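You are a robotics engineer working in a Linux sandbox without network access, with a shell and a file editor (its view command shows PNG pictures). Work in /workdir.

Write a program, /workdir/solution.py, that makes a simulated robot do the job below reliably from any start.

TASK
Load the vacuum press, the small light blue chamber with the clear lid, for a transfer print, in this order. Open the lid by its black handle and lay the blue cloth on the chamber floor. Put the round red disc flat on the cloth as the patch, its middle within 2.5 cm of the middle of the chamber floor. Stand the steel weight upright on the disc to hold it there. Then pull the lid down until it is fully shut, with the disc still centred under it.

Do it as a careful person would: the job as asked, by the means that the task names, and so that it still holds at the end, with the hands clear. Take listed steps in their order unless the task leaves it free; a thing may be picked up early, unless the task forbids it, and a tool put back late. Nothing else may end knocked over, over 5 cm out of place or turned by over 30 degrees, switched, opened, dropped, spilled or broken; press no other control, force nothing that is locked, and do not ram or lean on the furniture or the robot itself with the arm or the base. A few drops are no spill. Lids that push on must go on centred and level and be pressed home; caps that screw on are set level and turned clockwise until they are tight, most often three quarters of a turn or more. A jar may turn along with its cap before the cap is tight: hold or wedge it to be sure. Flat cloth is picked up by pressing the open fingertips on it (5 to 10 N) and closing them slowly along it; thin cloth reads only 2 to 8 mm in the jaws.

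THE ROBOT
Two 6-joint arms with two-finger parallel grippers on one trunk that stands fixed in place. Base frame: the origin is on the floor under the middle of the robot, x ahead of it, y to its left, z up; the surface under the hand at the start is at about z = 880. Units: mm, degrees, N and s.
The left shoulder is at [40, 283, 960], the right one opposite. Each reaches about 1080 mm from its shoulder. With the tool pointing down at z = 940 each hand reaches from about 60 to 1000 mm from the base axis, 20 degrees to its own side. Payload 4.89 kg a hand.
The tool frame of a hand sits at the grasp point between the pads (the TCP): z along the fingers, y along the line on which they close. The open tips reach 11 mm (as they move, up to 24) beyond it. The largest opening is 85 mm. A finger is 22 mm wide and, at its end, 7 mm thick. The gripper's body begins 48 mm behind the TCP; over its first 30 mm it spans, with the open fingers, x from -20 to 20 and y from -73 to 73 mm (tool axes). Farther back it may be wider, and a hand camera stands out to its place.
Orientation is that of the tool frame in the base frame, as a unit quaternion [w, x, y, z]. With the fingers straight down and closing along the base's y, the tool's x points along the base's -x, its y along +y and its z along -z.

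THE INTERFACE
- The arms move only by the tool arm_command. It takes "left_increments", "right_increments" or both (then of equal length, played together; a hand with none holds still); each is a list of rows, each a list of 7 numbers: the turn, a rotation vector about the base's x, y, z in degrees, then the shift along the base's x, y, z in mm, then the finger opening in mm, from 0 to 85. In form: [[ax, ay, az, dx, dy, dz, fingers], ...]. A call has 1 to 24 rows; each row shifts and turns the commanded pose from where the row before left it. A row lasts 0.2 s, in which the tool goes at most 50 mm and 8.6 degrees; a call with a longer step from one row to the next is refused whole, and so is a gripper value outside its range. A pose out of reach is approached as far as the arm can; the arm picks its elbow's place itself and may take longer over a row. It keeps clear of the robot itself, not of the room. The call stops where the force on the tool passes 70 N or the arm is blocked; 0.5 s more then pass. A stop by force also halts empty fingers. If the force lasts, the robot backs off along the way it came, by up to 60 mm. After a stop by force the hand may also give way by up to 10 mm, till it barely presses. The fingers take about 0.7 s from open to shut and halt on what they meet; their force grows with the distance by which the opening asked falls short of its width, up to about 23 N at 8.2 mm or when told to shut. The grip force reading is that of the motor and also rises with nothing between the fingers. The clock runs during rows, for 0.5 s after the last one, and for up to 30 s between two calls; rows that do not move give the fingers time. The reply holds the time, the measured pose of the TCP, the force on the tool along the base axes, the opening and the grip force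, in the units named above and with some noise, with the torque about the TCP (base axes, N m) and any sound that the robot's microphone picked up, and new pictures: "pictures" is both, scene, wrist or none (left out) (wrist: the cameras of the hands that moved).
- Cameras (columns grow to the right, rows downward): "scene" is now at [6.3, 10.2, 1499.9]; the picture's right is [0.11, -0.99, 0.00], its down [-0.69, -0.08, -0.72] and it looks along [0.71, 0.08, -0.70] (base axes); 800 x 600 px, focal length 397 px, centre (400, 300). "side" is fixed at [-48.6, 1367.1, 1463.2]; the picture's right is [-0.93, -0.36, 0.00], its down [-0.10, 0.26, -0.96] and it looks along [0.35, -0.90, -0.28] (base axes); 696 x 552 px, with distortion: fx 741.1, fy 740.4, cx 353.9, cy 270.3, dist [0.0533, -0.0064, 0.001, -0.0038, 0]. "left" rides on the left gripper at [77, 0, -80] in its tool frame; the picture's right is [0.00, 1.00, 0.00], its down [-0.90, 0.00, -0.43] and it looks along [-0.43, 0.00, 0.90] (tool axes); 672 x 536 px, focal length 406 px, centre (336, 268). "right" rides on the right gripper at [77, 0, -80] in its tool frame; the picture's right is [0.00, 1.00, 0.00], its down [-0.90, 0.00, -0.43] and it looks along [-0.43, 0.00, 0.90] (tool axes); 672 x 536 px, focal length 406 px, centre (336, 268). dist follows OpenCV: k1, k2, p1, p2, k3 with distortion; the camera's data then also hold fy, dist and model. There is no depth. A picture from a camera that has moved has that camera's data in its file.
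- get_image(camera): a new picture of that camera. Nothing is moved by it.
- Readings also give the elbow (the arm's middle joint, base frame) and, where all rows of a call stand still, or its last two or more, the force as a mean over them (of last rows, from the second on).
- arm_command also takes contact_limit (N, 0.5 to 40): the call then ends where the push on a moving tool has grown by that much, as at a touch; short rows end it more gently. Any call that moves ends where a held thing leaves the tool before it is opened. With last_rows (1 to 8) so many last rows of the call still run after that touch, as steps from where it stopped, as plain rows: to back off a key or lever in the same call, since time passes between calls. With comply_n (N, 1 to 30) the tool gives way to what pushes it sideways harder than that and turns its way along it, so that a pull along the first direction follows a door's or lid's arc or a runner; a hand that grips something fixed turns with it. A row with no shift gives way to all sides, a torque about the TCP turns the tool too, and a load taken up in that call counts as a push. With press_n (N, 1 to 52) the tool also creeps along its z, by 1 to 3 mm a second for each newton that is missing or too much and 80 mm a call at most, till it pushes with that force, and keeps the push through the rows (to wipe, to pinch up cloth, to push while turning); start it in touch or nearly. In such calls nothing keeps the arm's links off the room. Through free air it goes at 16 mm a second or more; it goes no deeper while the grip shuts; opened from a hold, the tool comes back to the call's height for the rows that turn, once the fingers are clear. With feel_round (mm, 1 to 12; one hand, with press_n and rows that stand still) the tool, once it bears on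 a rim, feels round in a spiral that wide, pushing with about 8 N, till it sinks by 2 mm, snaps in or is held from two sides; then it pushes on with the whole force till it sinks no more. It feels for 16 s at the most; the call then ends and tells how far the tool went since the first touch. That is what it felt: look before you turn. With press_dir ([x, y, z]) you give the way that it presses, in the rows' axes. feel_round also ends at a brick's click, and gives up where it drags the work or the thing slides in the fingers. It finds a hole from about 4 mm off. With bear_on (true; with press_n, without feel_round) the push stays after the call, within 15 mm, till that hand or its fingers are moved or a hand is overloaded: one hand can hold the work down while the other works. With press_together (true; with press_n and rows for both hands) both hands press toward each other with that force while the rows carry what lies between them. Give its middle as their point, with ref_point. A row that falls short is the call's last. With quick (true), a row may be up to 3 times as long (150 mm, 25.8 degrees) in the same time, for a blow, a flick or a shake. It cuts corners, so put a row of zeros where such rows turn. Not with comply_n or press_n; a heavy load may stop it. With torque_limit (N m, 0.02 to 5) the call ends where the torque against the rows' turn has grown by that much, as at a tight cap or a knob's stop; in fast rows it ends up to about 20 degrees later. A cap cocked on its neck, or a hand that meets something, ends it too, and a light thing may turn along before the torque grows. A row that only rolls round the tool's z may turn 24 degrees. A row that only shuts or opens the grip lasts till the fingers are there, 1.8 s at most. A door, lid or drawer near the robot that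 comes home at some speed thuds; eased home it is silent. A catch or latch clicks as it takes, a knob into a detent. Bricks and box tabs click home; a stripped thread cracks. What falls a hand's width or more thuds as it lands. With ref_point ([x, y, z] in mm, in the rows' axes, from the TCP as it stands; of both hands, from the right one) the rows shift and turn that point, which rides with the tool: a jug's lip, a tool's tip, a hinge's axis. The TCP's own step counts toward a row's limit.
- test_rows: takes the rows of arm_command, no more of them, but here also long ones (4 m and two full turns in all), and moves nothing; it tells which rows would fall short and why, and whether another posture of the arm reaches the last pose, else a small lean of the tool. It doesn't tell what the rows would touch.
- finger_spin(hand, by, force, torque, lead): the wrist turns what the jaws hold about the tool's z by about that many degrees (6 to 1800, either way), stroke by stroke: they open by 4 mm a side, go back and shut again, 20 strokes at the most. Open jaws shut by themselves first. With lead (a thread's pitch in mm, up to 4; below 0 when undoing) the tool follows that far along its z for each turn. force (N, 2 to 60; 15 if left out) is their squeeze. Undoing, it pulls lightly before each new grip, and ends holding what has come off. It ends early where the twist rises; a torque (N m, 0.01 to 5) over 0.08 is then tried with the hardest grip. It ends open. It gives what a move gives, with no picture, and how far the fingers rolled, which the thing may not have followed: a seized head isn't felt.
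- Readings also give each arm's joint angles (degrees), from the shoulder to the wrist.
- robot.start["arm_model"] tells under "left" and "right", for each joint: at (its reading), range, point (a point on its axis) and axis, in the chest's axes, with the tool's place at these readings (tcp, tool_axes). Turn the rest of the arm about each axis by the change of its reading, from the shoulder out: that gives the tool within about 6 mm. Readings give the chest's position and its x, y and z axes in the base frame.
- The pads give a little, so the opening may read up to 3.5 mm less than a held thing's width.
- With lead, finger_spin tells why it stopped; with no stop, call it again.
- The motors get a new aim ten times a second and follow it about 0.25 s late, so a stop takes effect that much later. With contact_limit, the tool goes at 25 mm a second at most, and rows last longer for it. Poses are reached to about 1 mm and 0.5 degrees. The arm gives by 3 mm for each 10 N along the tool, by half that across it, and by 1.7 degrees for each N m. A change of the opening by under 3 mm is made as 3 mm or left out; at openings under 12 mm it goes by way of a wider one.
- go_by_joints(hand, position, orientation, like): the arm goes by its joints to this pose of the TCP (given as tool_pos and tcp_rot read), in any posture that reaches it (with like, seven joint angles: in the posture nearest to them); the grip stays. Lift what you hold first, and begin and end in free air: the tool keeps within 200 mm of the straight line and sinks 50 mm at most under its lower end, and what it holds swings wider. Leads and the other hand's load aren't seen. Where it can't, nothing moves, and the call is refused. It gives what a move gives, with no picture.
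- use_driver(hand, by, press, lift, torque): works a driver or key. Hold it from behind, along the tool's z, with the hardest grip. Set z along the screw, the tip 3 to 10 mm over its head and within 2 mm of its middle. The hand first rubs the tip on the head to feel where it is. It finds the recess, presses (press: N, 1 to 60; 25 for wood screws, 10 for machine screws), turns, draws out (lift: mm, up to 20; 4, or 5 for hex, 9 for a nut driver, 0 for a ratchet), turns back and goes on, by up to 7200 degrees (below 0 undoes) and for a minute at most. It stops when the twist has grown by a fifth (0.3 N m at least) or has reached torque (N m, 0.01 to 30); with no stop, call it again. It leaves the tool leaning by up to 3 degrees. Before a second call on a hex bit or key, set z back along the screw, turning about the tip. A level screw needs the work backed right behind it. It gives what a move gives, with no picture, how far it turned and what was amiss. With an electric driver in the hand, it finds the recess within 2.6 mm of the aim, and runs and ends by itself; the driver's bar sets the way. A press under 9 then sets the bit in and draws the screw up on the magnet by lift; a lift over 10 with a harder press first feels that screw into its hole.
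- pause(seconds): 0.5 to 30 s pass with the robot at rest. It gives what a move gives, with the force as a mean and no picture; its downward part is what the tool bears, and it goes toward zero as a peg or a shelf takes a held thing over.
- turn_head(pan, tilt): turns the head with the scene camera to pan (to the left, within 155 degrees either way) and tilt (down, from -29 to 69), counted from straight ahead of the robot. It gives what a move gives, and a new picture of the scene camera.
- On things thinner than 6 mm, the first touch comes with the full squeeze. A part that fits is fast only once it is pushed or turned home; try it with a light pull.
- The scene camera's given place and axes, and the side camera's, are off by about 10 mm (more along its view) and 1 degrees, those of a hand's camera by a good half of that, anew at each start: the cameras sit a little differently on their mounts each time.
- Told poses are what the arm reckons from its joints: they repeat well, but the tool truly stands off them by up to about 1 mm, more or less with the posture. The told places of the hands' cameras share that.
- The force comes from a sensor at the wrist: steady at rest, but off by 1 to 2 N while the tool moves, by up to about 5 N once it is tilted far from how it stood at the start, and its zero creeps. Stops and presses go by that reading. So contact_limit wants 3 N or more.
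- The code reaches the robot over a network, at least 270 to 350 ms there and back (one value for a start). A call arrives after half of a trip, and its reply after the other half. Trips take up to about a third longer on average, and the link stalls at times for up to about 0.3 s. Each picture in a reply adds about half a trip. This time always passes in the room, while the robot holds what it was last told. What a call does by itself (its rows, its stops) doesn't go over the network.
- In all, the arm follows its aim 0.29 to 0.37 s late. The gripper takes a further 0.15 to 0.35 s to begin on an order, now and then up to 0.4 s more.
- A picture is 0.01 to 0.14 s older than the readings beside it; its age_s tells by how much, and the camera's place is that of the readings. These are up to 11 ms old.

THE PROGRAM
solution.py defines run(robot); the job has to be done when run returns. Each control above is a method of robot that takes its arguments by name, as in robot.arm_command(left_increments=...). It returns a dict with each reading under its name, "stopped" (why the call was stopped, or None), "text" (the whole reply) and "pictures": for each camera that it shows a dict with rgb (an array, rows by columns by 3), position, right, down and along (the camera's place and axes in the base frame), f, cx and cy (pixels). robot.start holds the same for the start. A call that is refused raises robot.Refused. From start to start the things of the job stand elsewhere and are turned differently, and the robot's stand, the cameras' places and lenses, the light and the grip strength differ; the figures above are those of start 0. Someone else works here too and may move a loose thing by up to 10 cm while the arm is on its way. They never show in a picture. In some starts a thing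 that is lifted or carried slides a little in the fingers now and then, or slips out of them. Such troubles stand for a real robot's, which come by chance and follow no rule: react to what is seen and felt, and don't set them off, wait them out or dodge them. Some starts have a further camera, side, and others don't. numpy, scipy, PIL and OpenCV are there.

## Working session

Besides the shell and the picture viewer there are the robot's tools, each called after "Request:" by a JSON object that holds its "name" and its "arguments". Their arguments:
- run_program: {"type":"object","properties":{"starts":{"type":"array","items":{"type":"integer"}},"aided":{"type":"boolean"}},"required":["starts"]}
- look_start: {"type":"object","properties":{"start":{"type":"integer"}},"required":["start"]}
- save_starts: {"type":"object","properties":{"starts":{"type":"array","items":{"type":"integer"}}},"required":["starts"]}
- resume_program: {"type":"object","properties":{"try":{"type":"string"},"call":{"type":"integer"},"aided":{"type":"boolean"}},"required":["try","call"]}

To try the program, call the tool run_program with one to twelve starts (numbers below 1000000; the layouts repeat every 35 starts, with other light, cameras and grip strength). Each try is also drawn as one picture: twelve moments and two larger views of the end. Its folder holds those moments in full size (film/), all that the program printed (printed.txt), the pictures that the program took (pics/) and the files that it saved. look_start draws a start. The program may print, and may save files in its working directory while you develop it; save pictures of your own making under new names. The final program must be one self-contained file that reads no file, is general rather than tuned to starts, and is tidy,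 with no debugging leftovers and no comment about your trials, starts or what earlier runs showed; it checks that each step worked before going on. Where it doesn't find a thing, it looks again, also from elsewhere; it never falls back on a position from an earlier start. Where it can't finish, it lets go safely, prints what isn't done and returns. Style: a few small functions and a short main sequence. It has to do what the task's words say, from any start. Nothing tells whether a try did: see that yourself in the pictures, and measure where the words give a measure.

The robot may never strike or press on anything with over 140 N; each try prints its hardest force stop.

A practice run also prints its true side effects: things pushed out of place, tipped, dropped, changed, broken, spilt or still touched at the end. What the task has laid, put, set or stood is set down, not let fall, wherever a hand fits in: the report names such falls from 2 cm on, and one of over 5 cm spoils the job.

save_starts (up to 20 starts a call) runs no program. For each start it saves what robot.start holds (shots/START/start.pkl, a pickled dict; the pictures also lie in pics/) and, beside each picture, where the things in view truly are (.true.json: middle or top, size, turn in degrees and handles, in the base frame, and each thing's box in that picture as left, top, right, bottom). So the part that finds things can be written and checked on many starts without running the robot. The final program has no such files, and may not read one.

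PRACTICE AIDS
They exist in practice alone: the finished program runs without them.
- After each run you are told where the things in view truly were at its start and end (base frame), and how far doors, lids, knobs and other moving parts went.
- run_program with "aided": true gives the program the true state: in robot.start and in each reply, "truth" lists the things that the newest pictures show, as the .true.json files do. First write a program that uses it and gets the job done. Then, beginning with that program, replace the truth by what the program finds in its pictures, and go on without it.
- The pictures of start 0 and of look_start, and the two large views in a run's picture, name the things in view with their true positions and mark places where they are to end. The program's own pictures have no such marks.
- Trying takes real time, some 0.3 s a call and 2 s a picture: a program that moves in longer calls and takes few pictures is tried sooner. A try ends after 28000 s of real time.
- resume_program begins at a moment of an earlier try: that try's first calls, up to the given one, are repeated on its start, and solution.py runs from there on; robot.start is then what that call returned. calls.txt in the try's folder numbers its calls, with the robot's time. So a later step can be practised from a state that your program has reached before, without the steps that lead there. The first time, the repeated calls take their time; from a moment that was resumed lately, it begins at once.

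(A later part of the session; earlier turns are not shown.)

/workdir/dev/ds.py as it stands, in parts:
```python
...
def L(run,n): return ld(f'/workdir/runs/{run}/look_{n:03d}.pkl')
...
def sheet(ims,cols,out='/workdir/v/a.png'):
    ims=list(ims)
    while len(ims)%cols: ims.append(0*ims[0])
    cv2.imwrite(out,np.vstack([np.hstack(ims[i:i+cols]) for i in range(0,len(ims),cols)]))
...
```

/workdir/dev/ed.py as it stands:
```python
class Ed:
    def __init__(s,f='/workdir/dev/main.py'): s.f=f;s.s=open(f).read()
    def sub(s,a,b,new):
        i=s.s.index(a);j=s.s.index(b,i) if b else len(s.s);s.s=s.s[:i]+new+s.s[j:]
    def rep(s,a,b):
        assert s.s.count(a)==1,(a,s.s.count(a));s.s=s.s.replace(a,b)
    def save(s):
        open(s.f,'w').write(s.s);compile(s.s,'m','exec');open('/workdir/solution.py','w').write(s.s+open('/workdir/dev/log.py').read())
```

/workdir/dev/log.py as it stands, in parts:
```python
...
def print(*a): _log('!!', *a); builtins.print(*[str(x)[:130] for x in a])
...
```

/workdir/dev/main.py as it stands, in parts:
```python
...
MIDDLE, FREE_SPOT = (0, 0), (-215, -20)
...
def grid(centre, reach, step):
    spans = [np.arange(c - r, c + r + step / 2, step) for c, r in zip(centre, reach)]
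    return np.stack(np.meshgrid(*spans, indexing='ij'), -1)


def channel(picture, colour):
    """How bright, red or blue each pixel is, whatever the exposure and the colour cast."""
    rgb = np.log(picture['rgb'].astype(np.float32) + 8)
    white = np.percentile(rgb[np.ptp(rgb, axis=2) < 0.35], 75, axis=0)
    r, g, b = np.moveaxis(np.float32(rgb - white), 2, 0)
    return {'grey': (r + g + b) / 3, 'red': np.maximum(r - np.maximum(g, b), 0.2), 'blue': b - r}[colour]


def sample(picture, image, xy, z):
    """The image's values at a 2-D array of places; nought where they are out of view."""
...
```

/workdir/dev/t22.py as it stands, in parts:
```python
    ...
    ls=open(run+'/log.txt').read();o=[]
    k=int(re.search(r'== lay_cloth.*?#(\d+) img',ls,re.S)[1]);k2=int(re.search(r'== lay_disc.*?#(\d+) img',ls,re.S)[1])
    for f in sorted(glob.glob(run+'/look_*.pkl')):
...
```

Request:
{"name": "resume_program", "arguments": {"try": "043_start4", "call": 76, "aided": true}}

```text
start 4: the program ran to its end; ended at 434 s after 97 calls; force stops 0; side effects: none; picture: runs/044_start4/film.png
truly, at the start (base frame, mm): vacuum chamber lid middle [666.0, 158.0, 975.0], turned to -0.0 degrees (shut 0.0, open 100.0); lens cloth middle [437.0, 162.0, 881.0], its own corners [[544.0, 66.0, 884.0], [536.0, 263.0, 881.0], [337.0, 255.0, 881.0], [346.0, 59.0, 882.0]], 100% lying open; vacuum chamber floor top [668.0, 158.0, 900.0], turned -90.0 degrees; metal disc middle [563.0, -135.0, 884.0], turned 11.0 degrees; test weight middle [558.0, 577.0, 908.0], turned 80.0 degrees; vent valve middle [668.0, -30.0, 1072.0], turned to 0.0 degrees (shut 0.0, open 90.0); curing oven door middle [562.0, -370.0, 1032.0], turned to 0.0 degrees (shut 0.0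, open 115.0)
truly, at the end (base frame, mm): vacuum chamber lid middle [666.0, 158.0, 975.0], turned to -0.0 degrees (shut 0.0, open 100.0); lens cloth middle [698.0, 147.0, 905.0], its own corners [[596.0, 69.0, 905.0], [615.0, 247.0, 902.0], [737.0, 236.0, 903.0], [723.0, 70.0, 939.0]], 70% lying open; vacuum chamber floor top [668.0, 158.0, 900.0], turned -90.0 degrees; metal disc middle [666.0, 157.0, 905.0], turned 9.0 degrees; test weight middle [666.0, 157.0, 937.0], turned 80.0 degrees; curing oven door middle [562.0, -370.0, 1032.0], turned to 0.0 degrees (shut 0.0, open 115.0); vent valve middle [668.0, -30.0, 1072.0], turned to 0.0 degrees (shut 0.0, open 90.0); oven temperature dial middle [537.0, -570.0, 1050.0], turned to 0.0 degrees (shut 0.0, open 120.0); torque arm middle [618.0, 600.0, 986.0], turned to -0.0 degrees (shut 0.0, open 25.0); vacuum pump switch middle [537.0, -30.0, 925.0], turned to 0.0 degrees (shut 0.0, open 90.0)
truly, parts that move: vacuum chamber lid turns from 0 (shut) to 100 (open) degrees: -0 at the start, -0 to 83.9 on the way, -0 at the end; vent valve turns from 0 (shut) to 90 (open) degrees: 0 at the start, 0 to 0 on the way, 0 at the end; curing oven door turns from 0 (shut) to 115 (open) degrees: 0 at the start, 0 to 0 on the way, 0 at the end; torque arm turns from 0 (shut) to 25 (open) degrees: -0 at the start, -0 to -0 on the way, -0 at the end; vacuum pump switch turns from 0 (shut) to 90 (open) degrees: 0 at the start, 0 to 0 on the way, 0 at the end; torque checker zero button slides from 0 (shut) to 4 (open) mm: -0 at the start, -0 to -0 on the way, -0 at the end; torque checker power switch turns from 0 (shut) to 90 (open) degrees: -0 at the start, -0 to -0 on the way, -0 at the end; curing oven power switch turns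 from 0 (shut) to 90 (open) degrees: 0 at the start, 0 to 0 on the way, 0 at the end
194.1 194.1
```

Request:
{"name": "resume_program", "arguments": {"try": "043_start6", "call": 86, "aided": true}}

```text
start 6: the program ran to its end; ended at 435 s after 91 calls; force stops 0; side effects: none; picture: runs/045_start6/film.png
truly, at the start (base frame, mm): vacuum chamber lid middle [566.0, 158.0, 975.0], turned to -0.0 degrees (shut 0.0, open 100.0); lens cloth middle [337.0, 162.0, 881.0], its own corners [[444.0, 66.0, 884.0], [436.0, 263.0, 881.0], [237.0, 255.0, 881.0], [246.0, 59.0, 882.0]], 100% lying open; vacuum chamber floor top [568.0, 158.0, 900.0], turned -90.0 degrees; metal disc middle [378.0, 6.0, 884.0], turned -32.0 degrees; test weight middle [330.0, 458.0, 908.0], turned 92.0 degrees; vent valve middle [568.0, -30.0, 1072.0], turned to 0.0 degrees (shut 0.0, open 90.0); torque arm middle [518.0, 599.0, 986.0], turned to -0.0 degrees (shut 0.0, open 25.0); vacuum pump switch middle [437.0, -30.0, 925.0], turned to 0.0 degrees (shut 0.0, open 90.0); curing oven door middle [462.0, -370.0, 1032.0], turned to 0.0 degrees (shut 0.0, open 115.0); parts bin middle [788.0, 310.0, 1500.0], turned -90.0 degrees; parts bin middle [788.0, 510.0, 1500.0], turned -90.0 degrees
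truly, at the end (base frame, mm): vacuum chamber lid middle [566.0, 158.0, 975.0], turned to -0.0 degrees (shut 0.0, open 100.0); lens cloth middle [597.0, 149.0, 906.0], its own corners [[494.0, 74.0, 901.0], [512.0, 247.0, 910.0], [643.0, 239.0, 904.0], [623.0, 69.0, 940.0]], 72% lying open; vacuum chamber floor top [568.0, 158.0, 900.0], turned -90.0 degrees; metal disc middle [566.0, 159.0, 905.0], turned 27.0 degrees; test weight middle [566.0, 159.0, 937.0], turned 91.0 degrees; curing oven door middle [462.0, -370.0, 1032.0], turned to 0.0 degrees (shut 0.0, open 115.0); vent valve middle [568.0, -30.0, 1072.0], turned to 0.0 degrees (shut 0.0, open 90.0); torque arm middle [518.0, 599.0, 986.0], turned to -0.0 degrees (shut 0.0, open 25.0); oven temperature dial middle [437.0, -570.0, 1050.0], turned to 0.0 degrees (shut 0.0, open 120.0); vacuum pump switch middle [437.0, -30.0, 925.0], turned to 0.0 degrees (shut 0.0, open 90.0)
truly, parts that move: vacuum chamber lid turns from 0 (shut) to 100 (open) degrees: -0 at the start, -0 to 83.5 on the way, -0 at the end; vent valve turns from 0 (shut) to 90 (open) degrees: 0 at the start, 0 to 0 on the way, 0 at the end; torque arm turns from 0 (shut) to 25 (open) degrees: -0 at the start, -0 to -0 on the way, -0 at the end; vacuum pump switch turns from 0 (shut) to 90 (open) degrees: 0 at the start, 0 to 0 on the way, 0 at the end; curing oven door turns from 0 (shut) to 115 (open) degrees: 0 at the start, 0 to 0 on the way, 0 at the end; oven temperature dial turns from 0 (shut) to 120 (open) degrees: 0 at the start, 0 to 0 on the way, 0 at the end; torque checker zero button slides from 0 (shut) to 4 (open) mm: -0 at the start, -0 to -0 on the way, -0 at the end; torque checker power switch turns from 0 (shut)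 to 90 (open) degrees: -0 at the start, -0 to -0 on the way, -0 at the end
211.4 211.4
```

```bash
cd /workdir; for r in 044_start4 045_start6; do grep -m1 "img.*D\[" runs/$r/log.txt | sed -E 's/.*(D\[[^]]*\] t[0-9]+).*/\1/'; grep -m1 "reach" -A10 runs/$r/log.txt | cut -c1-120; done; tail -5 solution.py | cut -c1-150
```

```text
D[-80.5  -1.1  22. ] t55
     reach [-75.5   0.   34.1] [0. 0.] 10
  #25 t247 l n13 [-75.5   0.5 153.3] F[-0.2  0.6  0.4] w84.9/0.1 J[ 13  13  89 102  90  14]   
  #26 t249 l n2 [-75.7  -0.6  78.2] F[0.  0.3 1.2] w72.9/0.1 J[ 13  16  96 112  90  13]   
  #27 t252 l n9 [-75.5   0.6  33.4] F[0.  0.5 0.9] w72.9/0.0 J[ 13  18 100 118  90  13] conta=6  
  #28 t254 l n1 [-75.6   0.6  33.8] F[-0.3  0.4  0.6] w49.2/35.8 J[ 13  18 100 118  90  13]   
  #29 t257 l n12 [-215.2  -20.6   42.2] F[ 0.   0.6 -0.5] w49.2/35.6 J[ 20   4 117 121  90  20]   
  #30 t261 l n21 [-214.4  -20.6   13.8] F[0.4 0.2 1.4] w49.2/35.4 J[ 20   6 119 126  90  20] conta=3 TOUCH 
  #31 t263 l n1 [-214.4  -20.6   13.8] F[0.2 0.5 1.2] w63.9/0.0 J[ 20   6 119 126  90  20]   
  #32 t264 l n4 [-215.6  -19.8   83.9] F[0.4 0.6 0. ] w63.9/0.1 J[ 20   1 113 114  90  20]   
  #33 t268 l n14 [-230.1  219.4  400.5] F[ 0.2 -0.2  0. ] w84.9/0.1 J[-14 -13  78  65  90 -14]   
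  #35 img scene D[-226.6  -21.3  -16. ] t0
D[-98.6  -0.8  69. ] t0
     reach [-99.2   3.9  67. ] [-60.   0.] 20
  #34 t285 l n20 [-98.8   3.8 186.2] F[-0.6 -0.1 -0.5] w85.2/0.0 J[ 16  -3 102  98  90 -44]   
  #35 t287 l n2 [-99.8   4.4 111.3] F[ 0.  -0.2  0.2] w71.9/0.0 J[ 16  -1 110 110  90 -44]   
  #36 t289 l n9 [-98.9   4.   66.6] F[-0.4  0.1 -0.4] w71.9/0.0 J[ 16   2 115 117  90 -44] conta=6  
  #37 t292 l n1 [-98.9   3.9  67. ] F[-0.1  0.  -0.4] w49.6/42.7 J[ 16   2 115 117  90 -44]   
  #38 t296 l n17 [-214.8  -20.1   42. ] F[-0.3  0.4 -0.3] w49.6/43.1 J[ 24  -8 128 120  90  24]   
  #39 t301 l n21 [-214.7  -19.8    1.5] F[-0.3 -0.2  0. ] w49.6/42.4 J[ 25  -4 132 128  90  25] conta=3 TOUCH 
  #40 t302 l n1 [-214.7  -19.9    1.5] F[0. 0. 0.] w64.8/0.0 J[ 25  -3 131 128  90  25]   
  #41 t304 l n4 [-214.8  -20.    71.9] F[-0.2 -0.3 -0.9] w64.8/0.0 J[ 25 -10 124 115  90  25]   
  #42 t308 l n14 [-229.9  219.8  399.7] F[-0.2 -1.1 -1.5] w85.2/0.1 J[-20 -26  86  59  90 -20]   
  #44 img scene D[-209.5  -21.2  -16. ] t0
    rig = Rig(_Spy(robot)); rig.origin = np.array(o); rig.axes = turn('z', yaw); rig.mount_error = me; rig.lid = 84
    _log('    ', rig.origin, rig.axes.as_rotvec(degrees=True), rig.mount_error); print(t, robot.start['t'])
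    steps = [lay_cloth, lay_disc, stand_weight, shut_lid, check_stack, clear_hands]
    for step in steps[steps.index(first):]:
        if not attempt(rig, step, 4): break
```

Request:
{"name": "resume_program", "arguments": {"try": "043_start1", "call": 164, "aided": true}}

```text
start 1: the program ran to its end; ended at 710 s after 124 calls; force stops 0; side effects: none; picture: runs/046_start1/film.png
truly, at the start (base frame, mm): vacuum chamber lid middle [566.0, 208.0, 975.0], turned to -0.0 degrees (shut 0.0, open 100.0); lens cloth middle [337.0, 212.0, 881.0], its own corners [[444.0, 116.0, 884.0], [436.0, 313.0, 881.0], [237.0, 305.0, 881.0], [246.0, 109.0, 882.0]], 100% lying open; vacuum chamber floor top [568.0, 208.0, 900.0], turned -90.0 degrees; metal disc middle [355.0, -112.0, 884.0], turned 165.0 degrees; test weight middle [252.0, 655.0, 908.0], turned 61.0 degrees; vent valve middle [568.0, 20.0, 1072.0], turned to 0.0 degrees (shut 0.0, open 90.0); curing oven door middle [462.0, -320.0, 1032.0], turned to 0.0 degrees (shut 0.0, open 115.0); vacuum pump switch middle [437.0, 20.0, 925.0], turned to 0.0 degrees (shut 0.0, open 90.0); parts bin middle [788.0, 360.0, 1500.0], turned -90.0 degrees; torque arm middle [518.0, 649.0, 986.0], turned to -0.0 degrees (shut 0.0, open 25.0)
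truly, at the end (base frame, mm): vacuum chamber lid middle [566.0, 208.0, 975.0], turned to -0.0 degrees (shut 0.0, open 100.0); lens cloth middle [597.0, 201.0, 904.0], its own corners [[496.0, 118.0, 902.0], [508.0, 297.0, 902.0], [643.0, 292.0, 908.0], [629.0, 118.0, 933.0]], 74% lying open; vacuum chamber floor top [568.0, 208.0, 900.0], turned -90.0 degrees; metal disc middle [567.0, 207.0, 904.0], turned -8.0 degrees; test weight middle [567.0, 206.0, 936.0], turned 170.0 degrees; curing oven door middle [462.0, -320.0, 1032.0], turned to 0.0 degrees (shut 0.0, open 115.0); vent valve middle [568.0, 20.0, 1072.0], turned to 0.0 degrees (shut 0.0, open 90.0); oven temperature dial middle [437.0, -520.0, 1050.0], turned to 0.0 degrees (shut 0.0, open 120.0); torque arm middle [518.0, 649.0, 986.0], turned to -0.0 degrees (shut 0.0, open 25.0); vacuum pump switch middle [437.0, 20.0, 925.0], turned to 0.0 degrees (shut 0.0, open 90.0)
truly, parts that move: vacuum chamber lid turns from 0 (shut) to 100 (open) degrees: -0 at the start, -0 to 83.7 on the way, -0 at the end; vent valve turns from 0 (shut) to 90 (open) degrees: 0 at the start, 0 to 0 on the way, 0 at the end; curing oven door turns from 0 (shut) to 115 (open) degrees: 0 at the start, 0 to 0 on the way, 0 at the end; vacuum pump switch turns from 0 (shut) to 90 (open) degrees: 0 at the start, 0 to 0 on the way, 0 at the end; torque arm turns from 0 (shut) to 25 (open) degrees: -0 at the start, -0 to -0 on the way, -0 at the end; oven temperature dial turns from 0 (shut) to 120 (open) degrees: 0 at the start, 0 to 0 on the way, 0 at the end; torque checker zero button slides from 0 (shut) to 4 (open) mm: -0 at the start, -0 to -0 on the way, -0 at the end; torque checker power switch turns from 0 (shut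) to 90 (open) degrees: -0 at the start, -0 to -0 on the way, -0 at the end
387.1 387.1
```

```bash
cd /workdir; grep "reach\|img.*D\[" runs/046_start1/log.txt | sed -E 's/.*(D\[[^]]*\] t[0-9]+).*/\1/' | cut -c1-70 | paste - - -; cd dev; python - <<'E'
from ds import *
xy=grid(MIDDLE,(160,160),2);ims=[]
for r in ('045_start6','044_start4'):
    ps=[p for p in map(ld,sorted(glob.glob(f'/workdir/runs/{r}/look_*.pkl'))) if p['cam']=='left' and abs(p['position'][0]+107)<15 and 35<abs(p['position'][1])<65][:2]
    for p in ps:
        red=sample(p,channel(p,'red'),xy,40)
        im=sample(p,np.ascontiguousarray(p['rgb'][...,::-1]),xy,40).copy();m=red>0.6
        print(r,p['position'],m.sum(),xy[m].mean(0),red.max().round(2),[int(a) for a in np.bincount(ndimage.label(m)[0].ravel())[1:]])
        im=cv2.resize(im,None,fx=2,fy=2);cs,_=cv2.findContours(cv2.resize(np.uint8(m),None,fx=2,fy=2),0,1);cv2.drawContours(im,cs,-1,(0,255,0),1);ims.append(im)
sheet(ims,4)
E
```

```text
D[71.4  3.9  6. ] t1	     reach [-46.   -6.   37.8] [0. 0.] 23	     reach [-212.   -15.4   15.7] [90. 40.] 32
     reach [-211.    -8.     7.8] [0. 0.] 44	     reach [66.9  4.  25.9] [  0. -30.] 6	D[-214.7  -19.2  -16. ] t0
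     reach [-214.   -20.     2.2] [0. 0.] 47	D[-0.6  0.1  5. ] t0	     reach [-218.   190.     7.8] [0. 0.] 81
D[-1.6  0.1  4. ] t0		
045_start6 [-109.8  -48.3  281. ] 609 [-98.6   6.8] 2.26 [605, 1, 1, 2]
045_start6 [-109.8   51.9  281. ] 145 [-96.9   1.2] 2.04 [2, 2, 1, 2, 2, 2, 1, 1, 1, 3, 1, 1, 1, 1, 1, 2, 1, 1, 1, 1, 1, 1, 79, 1, 1, 1, 1, 1, 1, 1, 1, 1, 4, 1, 3, 1, 1, 1, 1, 1, 1, 1, 1, 2, 1, 1, 3, 3, 1]
044_start4 [-111.4  -47.4  280.8] 246 [-82.9  -3.6] 2.51 [246]
044_start4 [-112.4   50.9  281.2] 220 [-83.8   4. ] 2.57 [216, 1, 1, 2]
```

View /workdir/v/a.png

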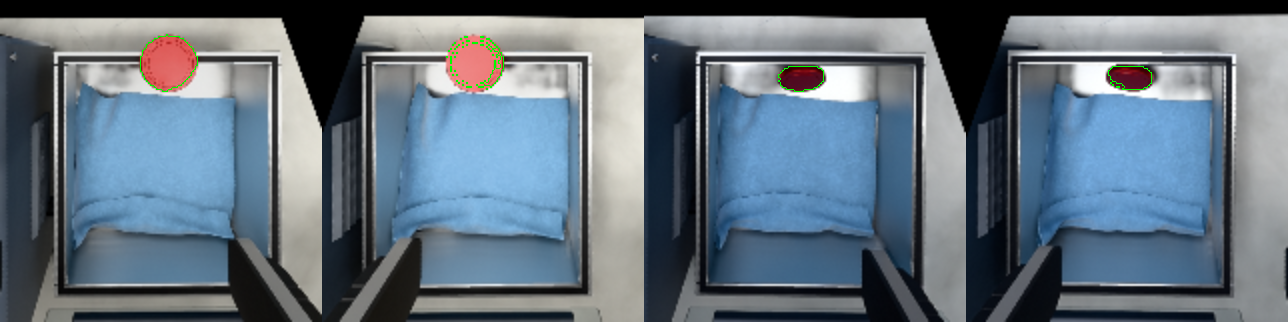

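```bash
cd /workdir/dev; python - <<'E'
from ds import *
xy=grid(MIDDLE,(160,160),2)
for r in ('045_start6','044_start4'):
    ps=[p for p in map(ld,sorted(glob.glob(f'/workdir/runs/{r}/look_*.pkl'))) if p['cam']=='left' and abs(p['position'][0]+107)<15 and 35<abs(p['position'][1])<65][:2]
    for th in (.25,.3,.35,.4,.5):
        eyes=[p['position'] for p in ps];reds=[xy[sample(p,channel(p,'red'),xy,40)>th] for p in ps]
        rays=[np.append(a.mean(0),40)-e for a,e in zip(reds,eyes)]
        print(r,th,[len(a) for a in reds],eyes[0]+rays[0]*(eyes[1]-eyes[0])[1]/(rays[0]-rays[1])[1],np.array(ps[0]['T']['metal disc']['centre'])-ps[0]['origin'])
# how much red shows in the chamber with no disc there, over many cameras
out=[]
for f in sorted(glob.glob('/workdir/runs/03[2-4]_*/log.txt')+glob.glob('/workdir/runs/043_*/log.txt')):
    t=open(f).read();import re
    m=re.findall(r'#(\d+) img left',t[:t.index('== lay_disc')])[-1]
    p=L(f.split('/')[-2],int(m));v=sample(p,channel(p,'red'),xy,40);out.append(((v>.3).sum(),(v>.35).sum(),(v>.4).sum()))
print(np.array(out).T)
E
```

```text
045_start6 0.25 [665, 669] [-99.3   0.1  72.8] [-98.6  -0.5  69. ]
045_start6 0.3 [656, 659] [-99.2   0.1  72.8] [-98.6  -0.5  69. ]
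045_start6 0.35 [652, 657] [-99.2   0.1  72.5] [-98.6  -0.5  69. ]
045_start6 0.4 [651, 653] [-99.2   0.1  72.5] [-98.6  -0.5  69. ]
045_start6 0.5 [637, 596] [-99.2   0.6  69.6] [-98.6  -0.5  69. ]
044_start4 0.25 [266, 258] [-80.7  -0.2  22.5] [-80.5  -1.5  22. ]
044_start4 0.3 [258, 253] [-80.5  -0.   21.8] [-80.5  -1.5  22. ]
044_start4 0.35 [255, 248] [-80.5  -0.2  22.1] [-80.5  -1.5  22. ]
044_start4 0.4 [254, 244] [-80.6  -0.2  22.2] [-80.5  -1.5  22. ]
044_start4 0.5 [251, 237] [-80.5  -0.2  21.8] [-80.5  -1.5  22. ]
[[ 0 63  1  0  1 91  0  0  3  0  0  0  1  0  0  0  0  0  0  0  0  0]
 [ 0 21  0  0  1 26  0  0  0  0  0  0  0  0  0  0  0  0  0  0  0  0]
 [ 0  6  0  0  0  4  0  0  0  0  0  0  0  0  0  0  0  0  0  0  0  0]]
```

```bash
cd /workdir/dev; python - <<'E'
from ed import Ed
e=Ed()
e.rep("xy, 40) > 0.6]","xy, 40) > 0.4]")
e.save()
E
cd ..; cp dev/main.py solution.py; python -m pyflakes solution.py 2>&1 | head; awk 'length>120{print FILENAME": "FNR": "length}' solution.py; wc -l solution.py; sed -n '/^def find_caught_disc/,/^def find(/p;/^def find_in_reach/,/^def tip_over/p' solution.py
```

```text
python3.13: No module named pyflakes
783 solution.py
def find_caught_disc(rig):
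    """Seeks a disc that leans or lies on the chamber's wall, where two lines of sight to its red meet."""
    rig.make_way_for('left')
    xy, eyes, rays = grid(MIDDLE, (160, 160), 2), [], []
    for y in (-50, 50):
        rig.travel('left', Pose((-30, y, 200), DOWN))
        picture = rig.look('left')
        red = xy[sample(picture, channel(picture, 'red'), xy, 40) > 0.4]
        if len(red) < 100:
            raise Trouble('the disc is not in sight')
        eyes.append(picture['position'])
        rays.append(np.append(red.mean(axis=0), 40) - picture['position'])
    x, y, z = eyes[0] + rays[0] * (eyes[1] - eyes[0])[1] / (rays[0] - rays[1])[1]
    disc, foot = DISC._replace(top=30, lift=40, over=110, caught=True), max(z - 8, ground((x, y), DISC))
    nearby = [disc._replace(at=np.array([x + dx, y + dy, foot])) for dx, dy in product((0, -5, 5), repeat=2)]
    return max(nearby, key=lambda disc: min(reach_for(disc)[1], 7))


def find(rig, *forms):
def find_in_reach(rig, *forms):
    """Finds a thing and, if it is too near the robot, the lid or other equipment, moves it clear."""
    thing = find(rig, *forms)
    if in_chamber(thing.at) and not thing.lying:
        thing = thing._replace(leans=(0, 10, 20))
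    room = reach_for(thing)[1]
    if rig.origin[0] + thing.at[0] < NEAREST:
        put(rig, thing._replace(leans=[-12]), (LANE, thing.at[1]))
    elif thing.caught or in_chamber(thing.at) and room < 3:
        put(rig, thing._replace(leans=(0, 20, 30, 40)), FREE_SPOT)
    elif thing.lying or in_chamber(thing.at) or room >= 20:
        return thing
    else:
        bring_out(rig, thing)
    return find(rig, *forms)


def put(rig, thing, goal):
    """Carries a thing, low except over the chamber's wall, and sets it down at a place;
    the lying weight is laid along the lane."""
    if thing.lying:
        thing = thing._replace(yaws=[(thing.heading + 90) % 180 - 90])
    pose, place = take(rig, thing)
    yaw, lean = yaw_and_lean(pose)

    def holding(x, y, z):
        return Pose((x, y, z) + pose.at - place, leaning(np.copysign(90, yaw) if thing.lying else 0, lean))

    lifted, target = pose.moved(z=thing.lift), holding(*goal[:2], ground(goal, thing))
    ramp = [holding(LANE, 0, BENCH + thing.lift), holding(-165, 0, thing.over)]
    descent = [holding(-58, 0, z) for z in (thing.over, thing.over, thing.seat + thing.lift)]
    if in_chamber(place):
        way = [] if in_chamber(goal) else [pose.moved(z=thing.over - place[2]), *reversed(ramp)]
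    else:
        way = [in_lane(lifted)] + (ramp + descent if in_chamber(goal) else [])
    rig.go(thing.hand, lifted, *way, target.moved(z=thing.lift), step=35)
    set_down(rig, thing, target)


def tip_over(rig, thing, start, end):
```

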